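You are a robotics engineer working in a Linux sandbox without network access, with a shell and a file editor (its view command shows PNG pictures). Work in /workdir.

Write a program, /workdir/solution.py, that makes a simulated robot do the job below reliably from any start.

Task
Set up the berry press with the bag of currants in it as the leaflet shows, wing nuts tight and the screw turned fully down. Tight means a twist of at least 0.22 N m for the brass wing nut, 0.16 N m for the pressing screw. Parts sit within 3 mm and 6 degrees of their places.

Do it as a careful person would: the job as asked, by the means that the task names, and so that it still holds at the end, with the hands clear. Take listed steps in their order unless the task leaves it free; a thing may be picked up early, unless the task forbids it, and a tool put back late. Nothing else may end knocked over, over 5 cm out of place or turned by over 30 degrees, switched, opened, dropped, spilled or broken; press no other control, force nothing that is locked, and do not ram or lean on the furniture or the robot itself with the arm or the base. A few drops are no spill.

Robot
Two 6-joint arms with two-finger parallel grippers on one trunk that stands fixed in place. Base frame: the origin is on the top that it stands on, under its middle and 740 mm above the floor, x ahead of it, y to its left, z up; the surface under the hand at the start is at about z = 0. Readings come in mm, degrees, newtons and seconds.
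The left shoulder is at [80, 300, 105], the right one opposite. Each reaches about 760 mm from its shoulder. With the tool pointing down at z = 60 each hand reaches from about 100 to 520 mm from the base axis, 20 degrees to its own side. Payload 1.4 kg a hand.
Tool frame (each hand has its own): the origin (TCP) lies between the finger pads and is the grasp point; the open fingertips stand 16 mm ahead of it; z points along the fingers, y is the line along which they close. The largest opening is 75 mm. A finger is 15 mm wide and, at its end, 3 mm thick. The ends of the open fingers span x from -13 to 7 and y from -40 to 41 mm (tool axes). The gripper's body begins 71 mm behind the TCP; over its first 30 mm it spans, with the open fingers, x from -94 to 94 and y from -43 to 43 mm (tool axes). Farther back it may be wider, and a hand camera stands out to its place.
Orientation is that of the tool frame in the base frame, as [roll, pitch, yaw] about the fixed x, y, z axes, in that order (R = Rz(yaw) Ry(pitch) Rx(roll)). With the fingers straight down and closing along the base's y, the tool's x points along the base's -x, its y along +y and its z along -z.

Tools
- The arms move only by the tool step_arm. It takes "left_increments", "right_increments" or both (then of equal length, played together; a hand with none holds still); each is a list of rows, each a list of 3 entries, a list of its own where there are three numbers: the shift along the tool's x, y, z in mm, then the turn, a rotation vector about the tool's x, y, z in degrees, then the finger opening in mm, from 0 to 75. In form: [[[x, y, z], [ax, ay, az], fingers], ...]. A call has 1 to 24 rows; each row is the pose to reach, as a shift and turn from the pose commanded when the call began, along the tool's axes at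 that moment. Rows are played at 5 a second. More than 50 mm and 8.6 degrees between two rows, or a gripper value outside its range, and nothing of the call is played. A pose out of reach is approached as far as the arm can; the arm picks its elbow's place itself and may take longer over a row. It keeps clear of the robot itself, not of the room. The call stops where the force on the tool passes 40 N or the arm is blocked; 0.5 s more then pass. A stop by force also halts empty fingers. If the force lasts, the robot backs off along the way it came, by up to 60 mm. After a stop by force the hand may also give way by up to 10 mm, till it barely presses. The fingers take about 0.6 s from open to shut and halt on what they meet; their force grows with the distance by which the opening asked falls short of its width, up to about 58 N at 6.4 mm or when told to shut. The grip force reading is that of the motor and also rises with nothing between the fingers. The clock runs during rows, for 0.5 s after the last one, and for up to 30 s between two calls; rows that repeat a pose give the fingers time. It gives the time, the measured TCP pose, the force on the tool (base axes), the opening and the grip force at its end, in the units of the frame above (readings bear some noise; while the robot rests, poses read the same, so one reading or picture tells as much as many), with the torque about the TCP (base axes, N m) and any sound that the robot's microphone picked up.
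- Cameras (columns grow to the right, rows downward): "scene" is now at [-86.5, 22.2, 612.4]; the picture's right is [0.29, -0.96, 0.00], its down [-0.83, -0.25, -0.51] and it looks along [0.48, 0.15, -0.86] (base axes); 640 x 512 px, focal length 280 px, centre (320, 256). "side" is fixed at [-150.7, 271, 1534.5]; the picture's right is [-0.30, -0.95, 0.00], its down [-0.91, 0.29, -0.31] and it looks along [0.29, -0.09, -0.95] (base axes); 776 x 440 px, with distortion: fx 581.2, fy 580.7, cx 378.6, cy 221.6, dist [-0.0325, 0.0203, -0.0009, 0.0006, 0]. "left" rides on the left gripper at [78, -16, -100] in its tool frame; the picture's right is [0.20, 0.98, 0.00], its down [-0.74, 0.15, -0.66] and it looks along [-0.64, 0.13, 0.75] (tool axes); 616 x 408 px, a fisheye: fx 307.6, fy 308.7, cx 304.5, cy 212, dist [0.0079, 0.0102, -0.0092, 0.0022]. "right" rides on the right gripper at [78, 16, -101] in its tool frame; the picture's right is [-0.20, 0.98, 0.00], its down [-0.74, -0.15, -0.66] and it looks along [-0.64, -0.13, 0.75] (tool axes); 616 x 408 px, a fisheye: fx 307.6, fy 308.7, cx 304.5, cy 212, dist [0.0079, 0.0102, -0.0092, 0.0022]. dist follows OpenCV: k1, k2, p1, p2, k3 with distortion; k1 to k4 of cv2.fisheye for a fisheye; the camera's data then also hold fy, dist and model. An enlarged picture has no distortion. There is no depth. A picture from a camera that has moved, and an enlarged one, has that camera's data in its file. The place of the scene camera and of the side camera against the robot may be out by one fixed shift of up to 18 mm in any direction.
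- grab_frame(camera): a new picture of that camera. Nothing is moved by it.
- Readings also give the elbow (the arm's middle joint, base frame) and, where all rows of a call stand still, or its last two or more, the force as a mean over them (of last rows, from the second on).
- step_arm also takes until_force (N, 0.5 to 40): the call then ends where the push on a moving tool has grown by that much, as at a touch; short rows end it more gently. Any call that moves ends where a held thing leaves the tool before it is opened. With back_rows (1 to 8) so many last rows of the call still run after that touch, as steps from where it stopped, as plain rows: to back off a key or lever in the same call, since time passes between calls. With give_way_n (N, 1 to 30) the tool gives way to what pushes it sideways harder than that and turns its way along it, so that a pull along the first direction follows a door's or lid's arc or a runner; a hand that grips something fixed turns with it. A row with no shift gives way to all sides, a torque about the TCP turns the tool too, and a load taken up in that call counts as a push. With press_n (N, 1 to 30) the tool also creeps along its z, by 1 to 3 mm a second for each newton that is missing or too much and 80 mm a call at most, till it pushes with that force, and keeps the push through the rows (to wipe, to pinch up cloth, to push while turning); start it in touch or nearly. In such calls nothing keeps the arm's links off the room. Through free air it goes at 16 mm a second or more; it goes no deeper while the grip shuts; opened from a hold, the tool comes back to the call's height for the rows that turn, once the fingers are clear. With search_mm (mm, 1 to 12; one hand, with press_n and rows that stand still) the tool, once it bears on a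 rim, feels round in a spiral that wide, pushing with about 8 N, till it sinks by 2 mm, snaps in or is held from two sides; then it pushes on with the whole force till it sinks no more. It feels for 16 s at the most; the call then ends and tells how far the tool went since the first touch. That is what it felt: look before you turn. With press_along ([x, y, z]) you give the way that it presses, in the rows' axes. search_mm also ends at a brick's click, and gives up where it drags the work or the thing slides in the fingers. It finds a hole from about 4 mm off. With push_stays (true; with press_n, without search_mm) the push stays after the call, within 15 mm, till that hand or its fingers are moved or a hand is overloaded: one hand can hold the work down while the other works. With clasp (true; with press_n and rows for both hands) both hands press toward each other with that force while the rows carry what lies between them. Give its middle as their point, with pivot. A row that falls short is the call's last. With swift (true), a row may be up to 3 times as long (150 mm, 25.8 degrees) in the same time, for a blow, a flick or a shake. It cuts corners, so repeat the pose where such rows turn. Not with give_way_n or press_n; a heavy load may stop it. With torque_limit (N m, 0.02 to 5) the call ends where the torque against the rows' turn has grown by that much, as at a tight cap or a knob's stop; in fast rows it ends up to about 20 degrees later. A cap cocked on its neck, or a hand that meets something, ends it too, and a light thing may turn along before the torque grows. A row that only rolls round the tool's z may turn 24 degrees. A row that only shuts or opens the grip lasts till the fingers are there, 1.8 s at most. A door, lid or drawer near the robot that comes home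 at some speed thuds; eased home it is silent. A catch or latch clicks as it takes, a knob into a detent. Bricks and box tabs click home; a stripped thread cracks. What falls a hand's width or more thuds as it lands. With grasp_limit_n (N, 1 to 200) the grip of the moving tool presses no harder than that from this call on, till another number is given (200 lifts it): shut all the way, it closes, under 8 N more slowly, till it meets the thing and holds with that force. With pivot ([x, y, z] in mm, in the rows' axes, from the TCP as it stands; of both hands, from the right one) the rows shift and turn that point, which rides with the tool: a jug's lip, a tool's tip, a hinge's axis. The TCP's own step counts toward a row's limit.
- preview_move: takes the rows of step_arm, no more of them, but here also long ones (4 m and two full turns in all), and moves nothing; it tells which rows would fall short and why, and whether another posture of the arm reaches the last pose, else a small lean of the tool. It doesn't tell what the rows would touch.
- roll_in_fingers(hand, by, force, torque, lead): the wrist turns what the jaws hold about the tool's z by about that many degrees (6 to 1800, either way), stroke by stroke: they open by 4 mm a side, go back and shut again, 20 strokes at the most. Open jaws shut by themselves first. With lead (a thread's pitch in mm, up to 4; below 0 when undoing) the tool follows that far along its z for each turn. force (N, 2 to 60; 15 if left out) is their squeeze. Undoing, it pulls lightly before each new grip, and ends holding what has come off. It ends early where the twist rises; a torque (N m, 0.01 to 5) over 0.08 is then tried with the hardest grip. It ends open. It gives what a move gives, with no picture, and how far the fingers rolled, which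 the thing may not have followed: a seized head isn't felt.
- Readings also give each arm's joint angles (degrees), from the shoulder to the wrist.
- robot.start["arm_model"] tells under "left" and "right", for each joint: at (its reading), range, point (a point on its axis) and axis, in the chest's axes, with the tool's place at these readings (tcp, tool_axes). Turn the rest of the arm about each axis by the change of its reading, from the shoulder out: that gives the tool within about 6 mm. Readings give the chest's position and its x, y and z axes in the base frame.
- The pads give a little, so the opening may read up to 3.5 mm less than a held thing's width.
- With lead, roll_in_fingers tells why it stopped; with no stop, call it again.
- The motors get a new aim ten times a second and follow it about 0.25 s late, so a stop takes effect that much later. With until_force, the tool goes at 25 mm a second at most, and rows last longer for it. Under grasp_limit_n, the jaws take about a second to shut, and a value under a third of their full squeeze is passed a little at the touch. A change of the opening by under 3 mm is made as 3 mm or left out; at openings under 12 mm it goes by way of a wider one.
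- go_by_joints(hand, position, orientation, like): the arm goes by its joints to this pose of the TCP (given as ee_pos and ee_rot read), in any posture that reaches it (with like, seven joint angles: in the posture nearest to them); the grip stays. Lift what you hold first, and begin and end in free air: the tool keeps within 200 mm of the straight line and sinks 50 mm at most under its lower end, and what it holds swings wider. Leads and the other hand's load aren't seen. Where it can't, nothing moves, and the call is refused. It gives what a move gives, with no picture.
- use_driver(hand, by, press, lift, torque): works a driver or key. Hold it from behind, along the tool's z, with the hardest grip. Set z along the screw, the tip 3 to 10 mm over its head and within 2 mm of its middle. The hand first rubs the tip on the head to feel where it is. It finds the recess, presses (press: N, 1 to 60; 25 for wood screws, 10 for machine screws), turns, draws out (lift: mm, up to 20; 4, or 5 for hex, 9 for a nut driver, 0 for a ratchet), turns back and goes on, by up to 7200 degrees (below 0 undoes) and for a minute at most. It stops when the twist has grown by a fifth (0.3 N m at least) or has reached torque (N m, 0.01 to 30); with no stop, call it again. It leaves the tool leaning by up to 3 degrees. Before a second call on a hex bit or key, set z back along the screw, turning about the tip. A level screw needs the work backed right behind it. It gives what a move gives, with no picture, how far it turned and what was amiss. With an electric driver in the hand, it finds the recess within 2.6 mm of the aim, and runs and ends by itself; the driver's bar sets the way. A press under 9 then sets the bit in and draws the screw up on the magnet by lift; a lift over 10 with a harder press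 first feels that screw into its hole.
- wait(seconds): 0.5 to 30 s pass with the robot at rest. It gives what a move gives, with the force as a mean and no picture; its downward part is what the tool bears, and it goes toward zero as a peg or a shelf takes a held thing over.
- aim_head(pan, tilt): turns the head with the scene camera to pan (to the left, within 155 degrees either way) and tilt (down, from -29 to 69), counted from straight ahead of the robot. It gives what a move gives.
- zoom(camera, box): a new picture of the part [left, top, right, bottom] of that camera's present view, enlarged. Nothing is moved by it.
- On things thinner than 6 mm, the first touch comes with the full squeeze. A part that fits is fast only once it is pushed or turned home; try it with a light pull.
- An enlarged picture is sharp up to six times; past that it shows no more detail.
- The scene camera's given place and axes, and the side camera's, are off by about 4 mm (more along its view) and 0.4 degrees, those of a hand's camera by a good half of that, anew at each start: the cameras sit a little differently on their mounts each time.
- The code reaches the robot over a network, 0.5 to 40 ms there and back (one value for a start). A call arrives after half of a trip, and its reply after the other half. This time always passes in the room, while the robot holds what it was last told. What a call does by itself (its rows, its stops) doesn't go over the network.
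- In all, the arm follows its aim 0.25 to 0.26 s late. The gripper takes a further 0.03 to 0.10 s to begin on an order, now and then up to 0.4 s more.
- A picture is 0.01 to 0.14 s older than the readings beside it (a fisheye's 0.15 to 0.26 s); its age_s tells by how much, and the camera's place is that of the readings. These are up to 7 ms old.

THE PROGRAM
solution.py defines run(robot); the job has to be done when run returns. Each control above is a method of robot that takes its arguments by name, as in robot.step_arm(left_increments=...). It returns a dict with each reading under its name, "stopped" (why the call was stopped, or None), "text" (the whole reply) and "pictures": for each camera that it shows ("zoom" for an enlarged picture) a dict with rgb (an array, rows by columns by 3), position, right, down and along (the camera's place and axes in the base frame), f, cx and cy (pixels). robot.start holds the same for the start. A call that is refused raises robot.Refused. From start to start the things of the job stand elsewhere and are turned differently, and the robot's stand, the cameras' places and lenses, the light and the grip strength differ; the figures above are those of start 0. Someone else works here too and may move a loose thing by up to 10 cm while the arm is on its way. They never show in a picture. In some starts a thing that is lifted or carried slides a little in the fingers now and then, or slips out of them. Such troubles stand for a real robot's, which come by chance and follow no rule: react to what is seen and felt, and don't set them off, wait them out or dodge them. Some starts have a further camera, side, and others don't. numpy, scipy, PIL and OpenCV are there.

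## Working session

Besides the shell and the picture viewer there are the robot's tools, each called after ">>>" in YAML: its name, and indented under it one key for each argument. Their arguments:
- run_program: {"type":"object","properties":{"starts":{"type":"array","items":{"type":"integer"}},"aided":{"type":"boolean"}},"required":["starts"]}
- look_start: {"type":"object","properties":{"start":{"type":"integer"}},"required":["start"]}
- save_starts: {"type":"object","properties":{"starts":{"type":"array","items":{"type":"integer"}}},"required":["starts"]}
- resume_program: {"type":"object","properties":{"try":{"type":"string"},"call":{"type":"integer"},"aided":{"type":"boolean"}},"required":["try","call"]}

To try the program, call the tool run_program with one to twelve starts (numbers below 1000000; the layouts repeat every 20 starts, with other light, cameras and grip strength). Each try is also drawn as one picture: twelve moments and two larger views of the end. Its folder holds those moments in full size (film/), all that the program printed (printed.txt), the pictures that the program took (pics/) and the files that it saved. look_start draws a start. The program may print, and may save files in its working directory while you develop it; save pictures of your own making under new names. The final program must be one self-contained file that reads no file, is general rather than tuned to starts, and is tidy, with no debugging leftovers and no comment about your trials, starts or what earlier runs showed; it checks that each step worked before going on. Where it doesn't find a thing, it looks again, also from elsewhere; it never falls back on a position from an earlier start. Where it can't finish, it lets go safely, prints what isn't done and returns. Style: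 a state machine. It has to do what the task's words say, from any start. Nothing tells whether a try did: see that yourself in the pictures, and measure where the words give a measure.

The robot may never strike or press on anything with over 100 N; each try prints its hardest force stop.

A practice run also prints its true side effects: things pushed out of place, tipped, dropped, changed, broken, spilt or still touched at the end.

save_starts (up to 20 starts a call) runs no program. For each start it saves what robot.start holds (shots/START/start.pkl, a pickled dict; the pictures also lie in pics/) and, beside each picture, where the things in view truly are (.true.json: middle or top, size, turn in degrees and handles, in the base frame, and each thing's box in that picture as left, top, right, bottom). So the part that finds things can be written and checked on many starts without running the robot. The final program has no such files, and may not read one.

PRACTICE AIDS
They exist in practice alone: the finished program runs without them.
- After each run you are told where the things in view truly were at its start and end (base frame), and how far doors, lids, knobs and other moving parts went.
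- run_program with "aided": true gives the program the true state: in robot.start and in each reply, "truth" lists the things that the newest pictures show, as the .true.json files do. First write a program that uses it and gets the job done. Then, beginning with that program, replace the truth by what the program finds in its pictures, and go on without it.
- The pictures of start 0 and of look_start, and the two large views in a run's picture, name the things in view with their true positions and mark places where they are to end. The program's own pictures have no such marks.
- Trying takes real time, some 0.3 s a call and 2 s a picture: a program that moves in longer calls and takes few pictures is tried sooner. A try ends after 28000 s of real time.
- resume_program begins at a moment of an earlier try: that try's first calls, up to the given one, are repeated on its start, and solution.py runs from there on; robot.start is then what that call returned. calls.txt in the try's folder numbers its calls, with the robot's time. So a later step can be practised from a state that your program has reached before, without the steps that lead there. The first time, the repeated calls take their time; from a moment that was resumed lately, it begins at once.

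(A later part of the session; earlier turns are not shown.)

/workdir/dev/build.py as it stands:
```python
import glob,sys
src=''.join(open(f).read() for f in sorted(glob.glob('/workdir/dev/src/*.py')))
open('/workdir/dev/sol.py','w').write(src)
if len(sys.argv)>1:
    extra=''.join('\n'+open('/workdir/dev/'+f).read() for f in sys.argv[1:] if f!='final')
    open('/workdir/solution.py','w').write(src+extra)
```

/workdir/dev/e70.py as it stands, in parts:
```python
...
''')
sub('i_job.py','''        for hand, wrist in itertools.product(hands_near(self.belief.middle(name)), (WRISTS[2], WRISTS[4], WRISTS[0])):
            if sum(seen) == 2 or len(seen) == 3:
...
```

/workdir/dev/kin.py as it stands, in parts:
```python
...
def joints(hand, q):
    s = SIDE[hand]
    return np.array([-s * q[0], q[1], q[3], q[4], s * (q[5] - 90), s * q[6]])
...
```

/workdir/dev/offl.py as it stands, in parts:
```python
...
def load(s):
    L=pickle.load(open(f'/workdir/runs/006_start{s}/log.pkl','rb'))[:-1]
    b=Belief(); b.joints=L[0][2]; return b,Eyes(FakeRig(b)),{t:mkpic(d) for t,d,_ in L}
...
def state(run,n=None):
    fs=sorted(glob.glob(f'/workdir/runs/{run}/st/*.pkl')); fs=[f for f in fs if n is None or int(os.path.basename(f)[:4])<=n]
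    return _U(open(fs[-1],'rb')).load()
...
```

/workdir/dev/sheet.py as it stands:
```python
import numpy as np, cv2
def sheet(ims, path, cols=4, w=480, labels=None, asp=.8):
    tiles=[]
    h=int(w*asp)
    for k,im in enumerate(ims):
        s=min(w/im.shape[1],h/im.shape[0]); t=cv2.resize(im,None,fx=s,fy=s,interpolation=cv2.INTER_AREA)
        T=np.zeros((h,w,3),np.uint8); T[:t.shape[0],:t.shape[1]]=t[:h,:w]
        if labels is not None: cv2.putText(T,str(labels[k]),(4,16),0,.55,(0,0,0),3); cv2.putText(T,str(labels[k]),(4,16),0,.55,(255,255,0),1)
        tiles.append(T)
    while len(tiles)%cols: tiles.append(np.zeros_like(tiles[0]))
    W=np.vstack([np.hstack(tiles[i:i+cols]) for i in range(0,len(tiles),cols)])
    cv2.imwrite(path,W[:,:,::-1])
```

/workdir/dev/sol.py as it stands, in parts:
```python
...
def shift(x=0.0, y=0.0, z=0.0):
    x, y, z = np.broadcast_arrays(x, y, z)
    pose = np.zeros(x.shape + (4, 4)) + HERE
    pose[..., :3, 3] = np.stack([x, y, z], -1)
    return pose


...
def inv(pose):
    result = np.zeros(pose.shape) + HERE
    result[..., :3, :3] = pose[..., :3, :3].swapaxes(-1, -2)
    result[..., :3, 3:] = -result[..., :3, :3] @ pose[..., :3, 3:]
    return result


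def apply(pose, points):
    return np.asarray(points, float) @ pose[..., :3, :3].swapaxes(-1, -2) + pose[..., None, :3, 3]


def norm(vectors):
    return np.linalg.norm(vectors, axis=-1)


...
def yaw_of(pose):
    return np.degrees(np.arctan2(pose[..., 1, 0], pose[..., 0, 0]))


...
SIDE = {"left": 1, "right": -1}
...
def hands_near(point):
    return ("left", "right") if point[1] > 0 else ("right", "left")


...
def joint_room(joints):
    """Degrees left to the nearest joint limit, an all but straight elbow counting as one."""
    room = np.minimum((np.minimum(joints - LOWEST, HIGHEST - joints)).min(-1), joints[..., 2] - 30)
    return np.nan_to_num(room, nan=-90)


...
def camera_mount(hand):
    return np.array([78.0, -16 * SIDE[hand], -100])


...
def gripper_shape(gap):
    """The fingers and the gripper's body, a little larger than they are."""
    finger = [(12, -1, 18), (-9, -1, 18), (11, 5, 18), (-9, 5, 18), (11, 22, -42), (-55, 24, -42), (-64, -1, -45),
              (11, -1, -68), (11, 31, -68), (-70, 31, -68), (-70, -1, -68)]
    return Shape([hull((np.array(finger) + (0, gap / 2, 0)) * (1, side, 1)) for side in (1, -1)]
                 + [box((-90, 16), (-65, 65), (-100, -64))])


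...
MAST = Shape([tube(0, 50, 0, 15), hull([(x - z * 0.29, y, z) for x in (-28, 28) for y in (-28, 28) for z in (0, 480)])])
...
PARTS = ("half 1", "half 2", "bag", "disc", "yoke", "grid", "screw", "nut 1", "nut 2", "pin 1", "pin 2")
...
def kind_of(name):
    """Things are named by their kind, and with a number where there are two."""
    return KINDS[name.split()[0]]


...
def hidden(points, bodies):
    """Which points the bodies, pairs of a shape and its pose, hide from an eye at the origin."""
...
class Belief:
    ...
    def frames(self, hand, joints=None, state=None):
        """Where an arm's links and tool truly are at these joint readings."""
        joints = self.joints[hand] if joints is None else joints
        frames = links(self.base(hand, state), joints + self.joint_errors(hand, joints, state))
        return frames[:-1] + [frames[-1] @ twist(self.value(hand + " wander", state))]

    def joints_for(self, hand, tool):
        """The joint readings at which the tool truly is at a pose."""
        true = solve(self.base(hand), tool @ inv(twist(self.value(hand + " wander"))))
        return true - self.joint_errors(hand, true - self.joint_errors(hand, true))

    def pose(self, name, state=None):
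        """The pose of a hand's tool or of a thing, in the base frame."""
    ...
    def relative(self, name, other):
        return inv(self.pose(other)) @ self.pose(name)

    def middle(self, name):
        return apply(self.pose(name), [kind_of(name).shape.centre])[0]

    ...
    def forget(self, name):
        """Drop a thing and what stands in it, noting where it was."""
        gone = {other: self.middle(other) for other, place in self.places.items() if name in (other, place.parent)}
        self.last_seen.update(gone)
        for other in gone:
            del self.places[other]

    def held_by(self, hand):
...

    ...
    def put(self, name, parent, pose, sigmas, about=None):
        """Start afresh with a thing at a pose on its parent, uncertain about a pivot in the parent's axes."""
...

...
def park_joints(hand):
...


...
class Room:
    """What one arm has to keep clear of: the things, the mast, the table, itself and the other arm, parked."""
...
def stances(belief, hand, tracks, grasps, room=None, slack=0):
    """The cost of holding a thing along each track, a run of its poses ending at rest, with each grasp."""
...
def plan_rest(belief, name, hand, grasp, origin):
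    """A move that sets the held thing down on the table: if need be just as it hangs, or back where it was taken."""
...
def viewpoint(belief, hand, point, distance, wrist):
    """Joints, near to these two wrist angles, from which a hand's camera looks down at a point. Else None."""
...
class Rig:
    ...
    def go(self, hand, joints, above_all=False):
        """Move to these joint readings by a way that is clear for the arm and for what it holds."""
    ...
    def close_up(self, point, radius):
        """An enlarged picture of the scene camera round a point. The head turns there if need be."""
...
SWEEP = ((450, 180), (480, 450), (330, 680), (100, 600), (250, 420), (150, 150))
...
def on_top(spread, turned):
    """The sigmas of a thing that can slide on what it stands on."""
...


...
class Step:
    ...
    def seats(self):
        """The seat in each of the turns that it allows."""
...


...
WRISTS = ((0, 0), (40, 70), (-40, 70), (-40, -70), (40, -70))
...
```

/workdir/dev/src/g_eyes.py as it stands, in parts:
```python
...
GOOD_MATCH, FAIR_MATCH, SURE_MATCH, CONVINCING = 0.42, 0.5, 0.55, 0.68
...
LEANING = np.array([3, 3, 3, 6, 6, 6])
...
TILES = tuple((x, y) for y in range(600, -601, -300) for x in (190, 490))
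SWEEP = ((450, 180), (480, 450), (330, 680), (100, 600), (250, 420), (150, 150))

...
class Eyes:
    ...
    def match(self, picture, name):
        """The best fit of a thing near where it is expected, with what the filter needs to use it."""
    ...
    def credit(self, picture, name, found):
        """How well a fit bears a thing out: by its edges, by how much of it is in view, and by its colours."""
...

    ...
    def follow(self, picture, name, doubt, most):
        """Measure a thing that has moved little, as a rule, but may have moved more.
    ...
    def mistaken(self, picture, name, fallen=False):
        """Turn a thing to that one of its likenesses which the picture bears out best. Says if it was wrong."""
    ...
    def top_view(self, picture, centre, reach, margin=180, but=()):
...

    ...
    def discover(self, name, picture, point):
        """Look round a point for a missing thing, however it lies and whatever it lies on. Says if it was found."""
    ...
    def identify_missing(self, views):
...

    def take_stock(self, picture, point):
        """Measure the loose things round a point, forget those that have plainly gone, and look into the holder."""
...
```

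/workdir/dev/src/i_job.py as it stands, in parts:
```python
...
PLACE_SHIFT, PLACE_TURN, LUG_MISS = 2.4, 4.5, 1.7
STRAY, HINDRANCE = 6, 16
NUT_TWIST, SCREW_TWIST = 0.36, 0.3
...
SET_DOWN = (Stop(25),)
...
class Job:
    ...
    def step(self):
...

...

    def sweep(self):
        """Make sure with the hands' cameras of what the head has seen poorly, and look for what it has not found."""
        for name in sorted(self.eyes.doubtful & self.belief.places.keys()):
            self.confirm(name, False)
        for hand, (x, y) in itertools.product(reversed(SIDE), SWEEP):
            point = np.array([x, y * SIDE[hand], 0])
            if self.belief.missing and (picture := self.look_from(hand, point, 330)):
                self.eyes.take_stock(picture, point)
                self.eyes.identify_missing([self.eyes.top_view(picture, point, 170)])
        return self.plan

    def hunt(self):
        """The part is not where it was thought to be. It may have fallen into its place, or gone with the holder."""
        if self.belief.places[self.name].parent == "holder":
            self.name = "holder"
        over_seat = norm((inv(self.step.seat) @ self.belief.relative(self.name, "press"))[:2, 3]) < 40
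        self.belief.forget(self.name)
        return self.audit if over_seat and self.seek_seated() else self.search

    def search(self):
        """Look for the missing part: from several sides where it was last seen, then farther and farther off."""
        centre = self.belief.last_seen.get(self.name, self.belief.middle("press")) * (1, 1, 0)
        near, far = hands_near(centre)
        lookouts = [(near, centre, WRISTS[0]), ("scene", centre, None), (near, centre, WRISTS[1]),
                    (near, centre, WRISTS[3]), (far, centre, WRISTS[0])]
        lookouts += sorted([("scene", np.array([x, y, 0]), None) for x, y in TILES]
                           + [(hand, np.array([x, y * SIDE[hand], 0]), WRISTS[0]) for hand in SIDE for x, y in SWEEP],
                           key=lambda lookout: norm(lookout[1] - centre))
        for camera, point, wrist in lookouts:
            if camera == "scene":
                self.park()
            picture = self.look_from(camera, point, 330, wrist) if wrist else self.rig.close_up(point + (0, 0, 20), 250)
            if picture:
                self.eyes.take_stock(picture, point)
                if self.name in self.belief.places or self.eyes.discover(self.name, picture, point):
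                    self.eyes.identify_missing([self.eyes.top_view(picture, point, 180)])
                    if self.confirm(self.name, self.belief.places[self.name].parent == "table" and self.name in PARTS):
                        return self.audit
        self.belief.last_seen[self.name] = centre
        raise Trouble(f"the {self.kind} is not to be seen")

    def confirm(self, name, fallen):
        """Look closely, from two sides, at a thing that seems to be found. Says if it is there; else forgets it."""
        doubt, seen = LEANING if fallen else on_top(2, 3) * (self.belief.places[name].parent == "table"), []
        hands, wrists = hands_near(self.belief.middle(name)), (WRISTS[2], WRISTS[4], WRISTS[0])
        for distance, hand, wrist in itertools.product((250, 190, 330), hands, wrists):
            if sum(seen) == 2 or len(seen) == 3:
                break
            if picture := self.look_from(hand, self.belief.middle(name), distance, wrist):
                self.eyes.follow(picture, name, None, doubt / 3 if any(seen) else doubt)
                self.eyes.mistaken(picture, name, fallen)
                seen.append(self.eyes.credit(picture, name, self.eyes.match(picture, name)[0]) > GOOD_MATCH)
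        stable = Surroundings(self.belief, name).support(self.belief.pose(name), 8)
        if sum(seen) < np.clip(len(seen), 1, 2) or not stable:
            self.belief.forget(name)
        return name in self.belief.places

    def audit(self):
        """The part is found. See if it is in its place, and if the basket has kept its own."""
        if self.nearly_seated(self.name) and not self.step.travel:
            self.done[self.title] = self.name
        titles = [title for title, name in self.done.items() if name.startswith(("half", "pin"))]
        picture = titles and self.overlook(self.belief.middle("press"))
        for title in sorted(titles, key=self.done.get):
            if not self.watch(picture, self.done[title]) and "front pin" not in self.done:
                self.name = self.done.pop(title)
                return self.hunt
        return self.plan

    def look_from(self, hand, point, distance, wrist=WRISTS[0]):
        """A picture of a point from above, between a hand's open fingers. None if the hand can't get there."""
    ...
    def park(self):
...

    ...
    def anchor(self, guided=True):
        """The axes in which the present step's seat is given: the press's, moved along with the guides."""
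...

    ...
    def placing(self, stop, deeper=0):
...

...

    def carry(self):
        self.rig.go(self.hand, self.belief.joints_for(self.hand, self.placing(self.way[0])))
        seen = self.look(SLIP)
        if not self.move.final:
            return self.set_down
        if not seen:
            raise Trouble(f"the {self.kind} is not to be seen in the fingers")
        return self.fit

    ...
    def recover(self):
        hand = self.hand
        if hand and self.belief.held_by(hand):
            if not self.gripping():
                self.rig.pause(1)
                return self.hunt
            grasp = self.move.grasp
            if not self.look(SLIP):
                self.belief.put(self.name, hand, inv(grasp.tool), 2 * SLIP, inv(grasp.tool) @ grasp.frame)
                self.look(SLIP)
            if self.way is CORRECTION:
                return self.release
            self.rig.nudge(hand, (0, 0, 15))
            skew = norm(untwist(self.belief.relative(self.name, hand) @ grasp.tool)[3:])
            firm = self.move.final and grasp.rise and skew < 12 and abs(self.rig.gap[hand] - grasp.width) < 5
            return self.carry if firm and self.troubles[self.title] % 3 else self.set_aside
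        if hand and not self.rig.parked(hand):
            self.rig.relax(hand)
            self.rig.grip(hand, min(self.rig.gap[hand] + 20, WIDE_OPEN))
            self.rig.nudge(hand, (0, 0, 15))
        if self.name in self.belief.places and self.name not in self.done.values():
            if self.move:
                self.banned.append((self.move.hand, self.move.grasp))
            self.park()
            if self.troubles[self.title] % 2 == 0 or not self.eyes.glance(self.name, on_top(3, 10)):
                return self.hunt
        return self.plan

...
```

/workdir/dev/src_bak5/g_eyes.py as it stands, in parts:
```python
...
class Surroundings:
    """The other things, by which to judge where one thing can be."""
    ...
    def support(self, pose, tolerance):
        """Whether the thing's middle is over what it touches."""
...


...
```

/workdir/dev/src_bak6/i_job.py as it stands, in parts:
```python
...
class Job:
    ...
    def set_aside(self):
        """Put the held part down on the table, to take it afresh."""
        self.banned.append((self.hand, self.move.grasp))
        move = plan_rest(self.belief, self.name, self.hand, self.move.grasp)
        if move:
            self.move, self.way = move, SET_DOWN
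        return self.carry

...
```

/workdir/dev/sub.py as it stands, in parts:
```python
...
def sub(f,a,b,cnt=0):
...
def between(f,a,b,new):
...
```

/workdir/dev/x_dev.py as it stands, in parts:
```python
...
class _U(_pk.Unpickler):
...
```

```bash
cd /workdir/dev; export OMP_NUM_THREADS=1; cat > t68.py <<'E'
# coverage of the table by the hands' lookouts + the head, with the press assembled
from offl import *
import sys
def cov(j,looks,pts):
    b=j.belief; eyes=j.eyes; n=np.zeros(len(pts),int); j0=dict(b.joints)
    for h in SIDE: b.joints[h]=park_joints(h)
    eye=shift(*j.rig.view.stated[:3,3]); P=apply(inv(eye),pts)
    bodies=[(kind_of(k).shape,inv(eye)@b.pose(k)) for k in b.places]+[(MAST,inv(eye))]
    hid=np.zeros(len(pts),bool)
    for d in ((0,0,0),(12,0,0),(-12,0,0),(0,12,0),(0,-12,0)): hid|=hidden(P+d,bodies)
    scene=~hid
    for h,p,d in looks:
        q=viewpoint(b,h,p,d,WRISTS[0])
        if q is None: print('  none',h,p,d); continue
        T=b.frames(h,q)[-1]; eye=shift(*apply(T,[camera_mount(h)])[0]); P=apply(inv(eye),pts)
        bodies=[(kind_of(k).shape,inv(eye)@b.pose(k)) for k in b.places]+[(gripper_shape(75),inv(eye)@T)]
        hid=np.zeros(len(pts),bool)
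        for dd in ((0,0,0),(12,0,0),(-12,0,0),(0,12,0),(0,-12,0)): hid|=hidden(P+dd,bodies)
        n+=~hid&(abs(pts-p)[:,:2].max(1)<165)&(norm(P)<430)
    b.joints.update(j0)
    return scene,n
xs=np.arange(560,380,-25); 
for run,call in (('054_start115',484),('054_start117',700),('054_start112',600)):
    j=state(run,call); b=j.belief
    for k in list(b.places):
        if k in b.places and b.places[k].parent=='table' and k in PARTS: b.forget(k)
    b.put('nut 2','table',shift(900,900),on_top(1,1)) if 'nut 2' not in b.places else 0
    pr=b.pose('press')[:3,3]*(1,1,0); ys=np.arange(550,-551,-25)
    pts=np.array([(x,y,11.) for x in xs for y in ys])
    old=[(h,np.array([x,y*SIDE[h],0.]),330) for h in SIDE for x,y in SWEEP]
    new=[(h,pr+(165,SIDE[h]*100,0),250) for h in SIDE]
    s,n0=cov(j,old,pts); s,n1=cov(j,new,pts)
    print(run,pr.round(0))
    for i,x in enumerate(xs):
        sl=slice(i*len(ys),(i+1)*len(ys))
        print(x,''.join(('.' if a and c else 's' if a else 'h' if c else 'N' if d else '#') for a,c,d in zip(s[sl],n0[sl],n1[sl])),'  ',''.join(str(d) for d in n1[sl]))
E
python3 t68.py
```

```text
  none left [150. 150.   0.] 330
  none right [ 250. -420.    0.] 330
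  none right [ 150. -150.    0.] 330
054_start115 [ 348. -150.    0.]
560 .....ss............sssssssssssssss.....ss....    000000000000000000111111112210011111100000000
535 .....s............sssssNssssNNssss.....s.....    000000000000000000111111112111011111101000000
510 ..................sssssNNNNNNNNNNNhh.........    000000000000000000111111112112211111111000000
485 ..................sss.sNNNNNNNNNNNhh.........    000000000000000000111111111222211111111000000
460 .................ss...sNNNNN#NNNNhh..........    000000000000000000111111111101111111111000000
435 ......................sNNNN####Nshh..........    000000000000000000111111111000011111111000000
410 ......................sNNN#######h...........    000000000000000000111111110000000111111000000
385 ......................ssN########h...........    000000000000000000111111100000000011111000000
  none left [150. 150.   0.] 330
  none right [ 250. -420.    0.] 330
  none right [ 150. -150.    0.] 330
054_start117 [349. 200.   0.]
560 .....sss...ssssssssssssssss............ss....    000000111111112221111111100000000000000000000
535 ......s....sNNsssNsssssssss............s.....    000000111111211221111111000000000000000000000
510 ......hh...NNNNssNNssss.sss..................    000000111111112221111110000000000000000000000
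485 ......hhhhhNNNNNNNNssss..sss.................    000011111111112211111110000000000000000000000
460 .......hhhh###NNNNNssss...s..................    000011111110001111111100000000000000000000000
435 .......hh.h#####NNN.sss......................    000011111100000011111111100000000000000000000
410 ........hhh######NNss.s......#...............    000011111100000001111111100000000000000000000
385 .........hh#######Ns..s..s####h..............    000011111100000000111111100000000000000000000
  none left [250. 420.   0.] 330
  none left [150. 150.   0.] 330
  none right [ 250. -420.    0.] 330
  none right [ 150. -150.    0.] 330
054_start112 [349.  50.   0.]
560 .....sss..........sssssssss...........ss.....    000000000010111111000121111111100000000000000
535 ......s...........s#NssssNN...........ss.....    000000000011111111201121111111100000000000000
510 ..............hh..NNhNs.hNs..................    000000000011111111222121111111100000000000000
485 .............hhhhNNhNNNhhhNs.................    000000000011111111222211111111100000000000000
460 ..............hhhhhNNNNhhh...................    000000000011111111111111111111100000000000000
435 ..............hh.hN###Nhhh...................    000000000011111111100011111111100000000000000
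410 ...............hhN#####hhh...................    000000000011111111000001111111100000000000000
385 ...............hh#######hh...................    000000000011111110000000111111100000000000000
```

```bash
cd /workdir/dev; export OMP_NUM_THREADS=1; cat > t69.py <<'E'
from offl import *
for run,call in (('054_start115',50),('054_start115',484),('054_start117',700),('054_start112',600),('052_start111',482)):
    j=state(run,call); b=j.belief
    if not b.missing: b.forget('screw')
    print(run,b.missing)
    for h in SIDE:
        print('  ',h,[(x,y,''.join(c if viewpoint(b,h,np.array([x,y*SIDE[h],0.]),d,WRISTS[0]) is not None else '.' for d,c in ((330,'f'),(280,'e'),(250,'m'),(190,'n')))) for x,y in SWEEP])
E
python3 t69.py
```

```text
054_start115 ['nut 2']
   left [(450, 180, 'fem.'), (480, 450, 'fem.'), (330, 680, 'fem.'), (100, 600, 'fem.'), (250, 420, 'fem.'), (150, 150, '....')]
   right [(450, 180, 'fem.'), (480, 450, 'fem.'), (330, 680, 'fem.'), (100, 600, 'fem.'), (250, 420, 'fe..'), (150, 150, '.e..')]
054_start115 ['nut 2']
   left [(450, 180, 'fem.'), (480, 450, 'fem.'), (330, 680, 'fem.'), (100, 600, 'fem.'), (250, 420, 'fem.'), (150, 150, '....')]
   right [(450, 180, 'fem.'), (480, 450, 'fem.'), (330, 680, 'fem.'), (100, 600, 'fem.'), (250, 420, '.e..'), (150, 150, '.e..')]
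054_start117 ['screw']
   left [(450, 180, 'fe..'), (480, 450, 'fem.'), (330, 680, 'fem.'), (100, 600, 'fem.'), (250, 420, 'fe..'), (150, 150, '....')]
   right [(450, 180, 'fem.'), (480, 450, 'fem.'), (330, 680, 'fem.'), (100, 600, 'fem.'), (250, 420, '.em.'), (150, 150, '....')]
054_start112 ['screw']
   left [(450, 180, 'fem.'), (480, 450, 'fem.'), (330, 680, 'fem.'), (100, 600, 'fem.'), (250, 420, '.em.'), (150, 150, '....')]
   right [(450, 180, 'fem.'), (480, 450, 'fem.'), (330, 680, 'fem.'), (100, 600, 'fem.'), (250, 420, '.e..'), (150, 150, '....')]
052_start111 ['screw']
   left [(450, 180, 'fem.'), (480, 450, 'fem.'), (330, 680, 'fem.'), (100, 600, 'fem.'), (250, 420, '.em.'), (150, 150, '....')]
   right [(450, 180, 'fem.'), (480, 450, 'fem.'), (330, 680, 'fem.'), (100, 600, 'fem.'), (250, 420, '.em.'), (150, 150, '....')]
```

```bash
cd /workdir/dev; export OMP_NUM_THREADS=1; cat > t69.py <<'E'
from offl import *
for run,call in (('054_start115',50),('054_start115',484),('054_start117',700),('054_start112',600),('052_start111',482)):
    j=state(run,call); b=j.belief
    if not b.missing: b.forget('screw')
    for h in SIDE:
        print('  ',h,[(x,y,''.join(c if viewpoint(b,h,np.array([x,y*SIDE[h],0.]),d,WRISTS[0]) is not None else '.' for d,c in ((330,'f'),(280,'e'),(250,'m')))) for x,y in ((270,440),(190,110),(210,130),(170,70),(150,0))], [''.join(c if viewpoint(b,h,b.pose('press')[:3,3]*(1,1,0)+(165,100*SIDE[h],0),d,WRISTS[0]) is not None else '.' for d,c in ((330,'f'),(280,'e'),(250,'m')))])
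E
python3 t69.py
```

```text
   left [(270, 440, 'fem'), (190, 110, 'fem'), (210, 130, 'fem'), (170, 70, 'fem'), (150, 0, 'fem')] ['fem']
   right [(270, 440, 'fem'), (190, 110, 'fem'), (210, 130, 'fem'), (170, 70, 'fem'), (150, 0, 'fem')] ['fem']
   left [(270, 440, 'fem'), (190, 110, 'fem'), (210, 130, 'fem'), (170, 70, 'fem'), (150, 0, 'fem')] ['fem']
   right [(270, 440, 'fem'), (190, 110, 'fem'), (210, 130, 'fem'), (170, 70, 'fem'), (150, 0, 'fem')] ['fem']
   left [(270, 440, 'fem'), (190, 110, 'fem'), (210, 130, 'fem'), (170, 70, 'fem'), (150, 0, 'fem')] ['fem']
   right [(270, 440, 'fem'), (190, 110, '.em'), (210, 130, '.em'), (170, 70, 'fem'), (150, 0, 'fem')] ['fem']
   left [(270, 440, 'fem'), (190, 110, 'fem'), (210, 130, 'fem'), (170, 70, 'fem'), (150, 0, 'fem')] ['fem']
   right [(270, 440, 'fem'), (190, 110, 'fe.'), (210, 130, 'fem'), (170, 70, 'fem'), (150, 0, 'fem')] ['fem']
   left [(270, 440, 'fem'), (190, 110, 'fem'), (210, 130, 'fem'), (170, 70, 'fem'), (150, 0, 'fem')] ['fem']
   right [(270, 440, 'fem'), (190, 110, 'fem'), (210, 130, 'fem'), (170, 70, 'fem'), (150, 0, 'fem')] ['fem']
```

```bash
cd /workdir/dev; export OMP_NUM_THREADS=1; cat > e73.py <<'E'
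from sub import *
sub('g_eyes.py','(250, 420), (150, 150))','(270, 440), (170, 70))')
between('i_job.py','    def sweep(self):','    def hunt(self):','''    def lookouts(self):
        """Where each hand looks for missing things, and from how far: behind the press, then all over its side."""
        press = self.belief.pose("press")[:3, 3] * (1, 1, 0)
        for hand in reversed(SIDE):
            yield hand, press + np.multiply(BEHIND_PRESS, (1, SIDE[hand], 0)), 250
            yield from ((hand, np.array([x, y * SIDE[hand], 0]), 330) for x, y in SWEEP)

    def sweep(self):
        """Make sure with the hands' cameras of what the head has seen poorly, and look for what it has not found."""
        for name in sorted(self.eyes.doubtful & self.belief.places.keys()):
            self.confirm(name, False)
        for hand, point, distance in self.lookouts():
            if self.belief.missing and (picture := self.look_from(hand, point, distance)):
                self.eyes.take_stock(picture, point)
                self.eyes.identify_missing([self.eyes.top_view(picture, point, 170)])
        return self.plan

''')
between('i_job.py','        lookouts = [(near, centre, WRISTS[0])','            if picture:\n','''        lookouts = [(near, centre, 330), ("scene", centre), (near, centre, 330, WRISTS[1]),
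                    (near, centre, 330, WRISTS[3]), (far, centre, 330)]
        lookouts += sorted([*self.lookouts(), *(("scene", np.array([x, y, 0])) for x, y in TILES)],
                           key=lambda lookout: norm(lookout[1] - centre))
        for camera, point, *stance in lookouts:
            if camera == "scene":
                self.park()
            picture = self.look_from(camera, point, *stance) if stance else self.rig.close_up(point + (0, 0, 20), 250)
''')
between('i_job.py','    def confirm(self, name, fallen):','    def audit(self):','''    def confirm(self, name, fallen, retry=True):
        """Look closely, from two sides, at a thing that seems to be found. Says if it is there; else forgets it.

        It may lie otherwise than it seemed from afar, so it is then sought once more in the last close picture.
        """
        doubt, seen = LEANING if fallen else on_top(2, 3) * (self.belief.places[name].parent == "table"), []
        hands, wrists = hands_near(self.belief.middle(name)), (WRISTS[2], WRISTS[4], WRISTS[0])
        for distance, hand, wrist in itertools.product((250, 190, 330), hands, wrists):
            if sum(seen) == 2 or len(seen) == 3:
                break
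            if picture := self.look_from(hand, self.belief.middle(name), distance, wrist):
                self.eyes.follow(picture, name, None, doubt / 3 if any(seen) else doubt)
                self.eyes.mistaken(picture, name, fallen)
                seen.append(self.eyes.credit(picture, name, self.eyes.match(picture, name)[0]) > GOOD_MATCH)
        stable = Surroundings(self.belief, name).support(self.belief.pose(name), 8)
        if stable and sum(seen) >= np.clip(len(seen), 1, 2):
            return True
        self.belief.forget(name)
        found = retry and picture and self.eyes.discover(name, picture, self.belief.last_seen[name] * (1, 1, 0))
        return found and self.confirm(name, name in PARTS, False)

''')
sub('g_eyes.py','SWEEP = (','BEHIND_PRESS = (165, 100, 0)\nSWEEP = (')
sub('i_job.py','''    def carry(self):
        self.rig.go(''','''    def held_grasp(self):
        """The grasp as it has turned out."""
        grasp = self.move.grasp
        return replace(grasp, frame=self.belief.relative(self.hand, self.name) @ inv(grasp.tool) @ grasp.frame)

    def turn_seat(self):
        """Take that turn of the seat which best suits the arm as the part now lies in the fingers."""
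        tracks = self.anchor() @ np.array([stop.offset for stop in self.way]) @ self.step.seats[:, None]
        costs = stances(self.belief, self.hand, tracks, [self.held_grasp()], Room(self.belief, self.hand))[:, 0]
        if np.isfinite(costs).any():
            self.move.seat = self.step.seats[costs.argmin()]

    def carry(self):
        postures = self.belief.joints_for(self.hand, np.array([self.placing(stop) for stop in self.way]))
        if self.move.final and joint_room(postures).min() < LEAST_JOINT_ROOM:
            self.turn_seat()
        self.rig.go(''')
sub('i_job.py','''        grasp = self.move.grasp
        self.banned.append((self.hand, grasp))
        frame = self.belief.relative(self.hand, self.name) @ inv(grasp.tool) @ grasp.frame
        move = plan_rest(self.belief, self.name, self.hand, replace(grasp, frame=frame), self.origin)
        self.move, self.way = replace(move, grasp=grasp), SET_DOWN
''','''        self.banned.append((self.hand, self.move.grasp))
        move = plan_rest(self.belief, self.name, self.hand, self.held_grasp(), self.origin)
        self.move, self.way = replace(move, grasp=self.move.grasp), SET_DOWN
''')
sub('i_job.py','STRAY, HINDRANCE = 6, 16','STRAY, HINDRANCE, LEAST_JOINT_ROOM = 6, 16, 4')
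E
cat sub.py; python3 e73.py; python3 build.py x_dev.py; sed -n 76,150p src/i_job.py; cat > t70.py <<'E'
from offl import *
from offl import _U
for f in sorted(glob.glob('/workdir/runs/0[45]*_start*/st/*_carry.pkl')):
    try: j=_U(open(f,'rb')).load()
    except Exception as e: continue
    b=j.belief; h=j.hand
    if not b.held_by(h) or not j.move.final: continue
    jr=lambda: joint_room(b.joints_for(h,np.array([j.placing(s) for s in j.way]))).min()
    r0=jr(); y0=yaw_of(j.move.seat)
    if r0<4:
        j.turn_seat(); print(f.split('/')[3],f.split('/')[-1][:4],j.name,f'room {r0:.1f} yaw {y0:.0f} -> room {jr():.1f} yaw {yaw_of(j.move.seat):.0f}')
E
python3 t70.py
```

```text
def _p(f): return '/workdir/dev/src/'+f+('' if f.endswith('.py') else '.py')
def sub(f,a,b,cnt=0):
    s=open(_p(f)).read(); assert s.count(a)>=1,(f,a); open(_p(f),'w').write(s.replace(a,b) if cnt==0 else s.replace(a,b,cnt))
def between(f,a,b,new):
    s=open(_p(f)).read(); i=s.index(a); j=s.index(b,i+1); open(_p(f),'w').write(s[:i]+new+s[j:])
    def calibrate(self):
        """Learn each arm's errors by looking at the press in different postures."""
        for hand, wrist in itertools.product(SIDE, WRISTS):
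            if picture := self.look_from(hand, self.belief.middle("press"), 270, wrist):
                self.eyes.measure(picture, "press")
        return self.sweep

    def lookouts(self):
        """Where each hand looks for missing things, and from how far: behind the press, then all over its side."""
        press = self.belief.pose("press")[:3, 3] * (1, 1, 0)
        for hand in reversed(SIDE):
            yield hand, press + np.multiply(BEHIND_PRESS, (1, SIDE[hand], 0)), 250
            yield from ((hand, np.array([x, y * SIDE[hand], 0]), 330) for x, y in SWEEP)

    def sweep(self):
        """Make sure with the hands' cameras of what the head has seen poorly, and look for what it has not found."""
        for name in sorted(self.eyes.doubtful & self.belief.places.keys()):
            self.confirm(name, False)
        for hand, point, distance in self.lookouts():
            if self.belief.missing and (picture := self.look_from(hand, point, distance)):
                self.eyes.take_stock(picture, point)
                self.eyes.identify_missing([self.eyes.top_view(picture, point, 170)])
        return self.plan

    def hunt(self):
        """The part is not where it was thought to be. It may have fallen into its place, or gone with the holder."""
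        if self.belief.places[self.name].parent == "holder":
            self.name = "holder"
        over_seat = norm((inv(self.step.seat) @ self.belief.relative(self.name, "press"))[:2, 3]) < 40
        self.belief.forget(self.name)
        return self.audit if over_seat and self.seek_seated() else self.search

    def search(self):
        """Look for the missing part: from several sides where it was last seen, then farther and farther off."""
        centre = self.belief.last_seen.get(self.name, self.belief.middle("press")) * (1, 1, 0)
        near, far = hands_near(centre)
        lookouts = [(near, centre, 330), ("scene", centre), (near, centre, 330, WRISTS[1]),
                    (near, centre, 330, WRISTS[3]), (far, centre, 330)]
        lookouts += sorted([*self.lookouts(), *(("scene", np.array([x, y, 0])) for x, y in TILES)],
                           key=lambda lookout: norm(lookout[1] - centre))
        for camera, point, *stance in lookouts:
            if camera == "scene":
                self.park()
            picture = self.look_from(camera, point, *stance) if stance else self.rig.close_up(point + (0, 0, 20), 250)
            if picture:
                self.eyes.take_stock(picture, point)
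                if self.name in self.belief.places or self.eyes.discover(self.name, picture, point):
                    self.eyes.identify_missing([self.eyes.top_view(picture, point, 180)])
                    if self.confirm(self.name, self.belief.places[self.name].parent == "table" and self.name in PARTS):
                        return self.audit
        self.belief.last_seen[self.name] = centre
        raise Trouble(f"the {self.kind} is not to be seen")

    def confirm(self, name, fallen, retry=True):
        """Look closely, from two sides, at a thing that seems to be found. Says if it is there; else forgets it.

        It may lie otherwise than it seemed from afar, so it is then sought once more in the last close picture.
        """
        doubt, seen = LEANING if fallen else on_top(2, 3) * (self.belief.places[name].parent == "table"), []
        hands, wrists = hands_near(self.belief.middle(name)), (WRISTS[2], WRISTS[4], WRISTS[0])
        for distance, hand, wrist in itertools.product((250, 190, 330), hands, wrists):
            if sum(seen) == 2 or len(seen) == 3:
                break
            if picture := self.look_from(hand, self.belief.middle(name), distance, wrist):
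                self.eyes.follow(picture, name, None, doubt / 3 if any(seen) else doubt)
                self.eyes.mistaken(picture, name, fallen)
                seen.append(self.eyes.credit(picture, name, self.eyes.match(picture, name)[0]) > GOOD_MATCH)
        stable = Surroundings(self.belief, name).support(self.belief.pose(name), 8)
        if stable and sum(seen) >= np.clip(len(seen), 1, 2):
            return True
        self.belief.forget(name)
        found = retry and picture and self.eyes.discover(name, picture, self.belief.last_seen[name] * (1, 1, 0))
        return found and self.confirm(name, name in PARTS, False)

    def audit(self):
040_start78 0336 yoke room 1.9 yaw 0 -> room 1.9 yaw 0
041_start75 0757 screw room -1.6 yaw -105 -> room 13.0 yaw -120
041_start75 0777 screw room 3.8 yaw -105 -> room 3.8 yaw -105
043_start82 0112 half 2 room 3.6 yaw -90 -> room 3.6 yaw -90
043_start82 0674 screw room 3.6 yaw -60 -> room 3.6 yaw -60
043_start86 0824 screw room 3.5 yaw -75 -> room 3.5 yaw -75
043_start87 0697 screw room 1.8 yaw -120 -> room 1.8 yaw -120
045_start93 0217 pin 2 room 2.7 yaw 30 -> room 2.7 yaw 30
047_start95 0638 screw room 1.3 yaw -105 -> room 1.3 yaw -105
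047_start98 0308 yoke room 2.5 yaw -0 -> room 2.5 yaw 0
050_start100 0808 screw room 2.4 yaw -90 -> room 2.4 yaw -90
050_start101 0123 half 2 room -9.7 yaw -90 -> room -9.7 yaw -90
050_start102 0715 screw room 3.1 yaw -60 -> room 3.1 yaw -60
050_start102 0757 screw room 3.5 yaw -60 -> room 3.5 yaw -60
051_start101 0117 half 2 room -10.8 yaw -90 -> room -10.8 yaw -90
052_start107 0805 screw room 1.7 yaw -120 -> room 1.7 yaw -120
054_start112 0699 screw room -4.1 yaw -105 -> room 3.4 yaw -90
054_start113 0238 pin 2 room 3.6 yaw 30 -> room 3.6 yaw 30
054_start114 0229 pin 2 room 2.6 yaw 15 -> room 16.5 yaw 45
054_start114 0248 pin 2 room 2.2 yaw 15 -> room 13.5 yaw 30
054_start115 0905 screw room 2.1 yaw -105 -> room 2.1 yaw -105
```

```bash
cd /workdir/dev; export OMP_NUM_THREADS=1; grep -n "== search" /workdir/runs/054_start115/log.txt | head -3; ls /workdir/runs/054_start115/st | awk -F_ '$1>=470 && $1<=500'; sed -n 80,125p x_dev.py | cut -c1-260
```

```text
99:[73 117] == search | grid grid  wall 140
835:[479 706] == search | right nut nut 2  wall 946
917:[551 837] == search | right nut nut 2  wall 1067
0477_703.80_leave.pkl
0479_705.50_plan.pkl
        if isinstance(o,type) and globals().get(o.__name__) is o and o.__module__==__name__: return 'c:'+o.__name__
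class _U(_pk.Unpickler):
    def persistent_load(s,i): return s.robot if i=='robot' else globals()[i[2:]]
def _save(job,state):
    _os.makedirs('st',exist_ok=True); rig=job.rig; reply=rig.reply; rig.reply={k:v for k,v in reply.items() if k!='pictures'}
    view=rig.view; v=Picture.__new__(Picture); v.__dict__.update({k:x for k,x in view.__dict__.items() if k not in('image','edges','light','colours')}); v.rgb=None; rig.view=v
    with open(f"st/{_S['n']:04d}_{_S['t']:.2f}_{state}.pkl",'wb') as f: _P(f).dump(job)
    rig.reply,rig.view=reply,view
def _wrap_state(name):
    f0=getattr(Job,name)
    def f(s,*a):
        if not a:
            _S['job']=s
            if name=='release': _S.pop('drop',None)
            if _S.get('saved')!=_S['n'] and _sys._getframe(1).f_code.co_name=='run': _save(s,name); _S['saved']=_S['n']
            m=s.move
            log('==',name,'|',s.step.title if s.step else 'END',s.name,(f'{m.hand} lean {m.grasp.lean} w{m.grasp.width} cost {m.cost:.1f} final {m.final}' if m and name=='approach' else ''),f'wall {_tm.time()-_S["w"]:.0f}')
            if name=='plan' and len(s.done)>=_CFG.get('stop',99): return None
        try: return f0(s,*a)
        except Trouble as e: log('!! Trouble',e); raise
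    f.__name__=name; setattr(Job,name,f)
for _n in _CFG['states']:
    if hasattr(Job,_n): _wrap_state(_n)
_p0=Rig.picture
def _picture(s,c):
    p=_p0(s,c)
    if _CFG.get('keep') and c!='scene':
        _os.makedirs('kp',exist_ok=True)
        with open(f"kp/{_S['n']:04d}.pkl",'wb') as f: _P(f).dump((s.belief,dict(s.gap),p))
    return p
Rig.picture=_picture
def run(robot):
    _S['start']=int(_os.getcwd().split('_start')[-1].split('_')[0]); _S['w']=_tm.time(); r=_Proxy(robot); t=robot.start['time']; _S['t']=t
    try:
        if t<0.5: job=Job(r); job.run()
        else:
            start=_os.getcwd().split('_start')[-1].split('_')[0]; best=None
            for f in sorted(_gl.glob(f'/workdir/runs/*_start{start}/st/*.pkl')+_gl.glob(f'/workdir/runs/*_start{start}_*/st/*.pkl')):
                n,tt,state=_os.path.basename(f)[:-4].split('_',2)
                if abs(float(tt)-t)<0.9 and int(n)==_CFG.get('call',int(n)):
                    u=_U(open(f,'rb')); u.robot=r; j=u.load()
                    d=sum(norm(j.rig.read[h][:3,3]-robot.start[h+'_ee_pos']) for h in SIDE if h+'_ee_pos' in robot.start)+abs(float(tt)-t)
                    if best is None or d<=best[0]: best=(d,f,j,int(n),state)
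            d,f,job,_S['n'],state=best; log('resumed',f,d); state=_CFG.get('state') or state
            job.__dict__.setdefault('attempts',Counter()); job.belief.__dict__.setdefault('last_seen',{}); job.eyes.__dict__.setdefault('doubtful',set())
            for k,v in _CFG.get('set',{}).items(): job.__dict__.setdefault(k,eval(v))
```

```bash
cd /workdir/dev; export OMP_NUM_THREADS=1; ./cf call=479 stop=10 noturn=1; python3 build.py x_dev.py
```

```text
(no output)
```

>>> resume_program:
  try: "054_start115"
  call: 479

```text
start 115: the program ran to its end; ended at 805 s after 57 calls; force stops 0; side effects: none; picture: runs/055_start115/film.png
truly, at the start (base frame, mm): wooden drain grid middle [453.0, 297.0, 8.0], turned -113.0 degrees; stave basket half middle [134.0, -136.0, 45.0], turned 101.0 degrees; stave basket half middle [262.0, 251.0, 45.0], turned -27.0 degrees; brass-headed pin middle [153.0, -523.0, 47.0], turned -63.0 degrees; brass-headed pin middle [179.0, -573.0, 47.0], turned -63.0 degrees; tied bag of currants middle [448.0, 89.0, 37.0], turned -101.0 degrees; green pressing disc middle [276.0, -376.0, 14.0], turned 101.0 degrees; green yoke middle [460.0, -286.0, 9.0], turned 81.0 degrees; brass wing nut middle [545.0, -388.0, 11.0], turned -114.0 degrees; brass wing nut middle [502.0, -68.0, 11.0], turned 50.0 degrees; pressing screw middle [490.0, -479.0, 10.0], turned 9.0 degrees; must basin middle [690.0, 330.0, 43.0], turned -90.0 degrees; berry press leaflet middle [699.0, -176.0, 133.0], turned -88.0 degrees; pin holder middle [200.0, -531.0, 20.0], turned -63.0 degrees
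truly, at the end (base frame, mm): wooden drain grid middle [350.0, -149.0, 38.0], turned 91.0 degrees; stave basket half middle [349.0, -176.0, 81.0], turned 89.0 degrees; stave basket half middle [350.0, -124.0, 81.0], turned -91.0 degrees; brass-headed pin middle [422.0, -151.0, 94.0], turned 16.0 degrees; brass-headed pin middle [277.0, -149.0, 94.0], turned 26.0 degrees; tied bag of currants middle [350.0, -149.0, 83.0], turned -107.0 degrees; green pressing disc middle [349.0, -151.0, 112.0], turned 176.0 degrees; green yoke middle [350.0, -150.0, 153.0], turned 90.0 degrees; brass wing nut middle [350.0, -50.0, 169.0], turned -153.0 degrees; brass wing nut middle [350.0, -250.0, 180.0], turned -15.0 degrees; pressing screw middle [490.0, -479.0, 10.0], turned 9.0 degrees; pin holder middle [200.0, -531.0, 20.0], turned -63.0 degrees; berry press leaflet middle [699.0, -176.0, 133.0], turned -88.0 degrees
done 10 {} {} sim 805 wall 74 calls 536 rss 218
```

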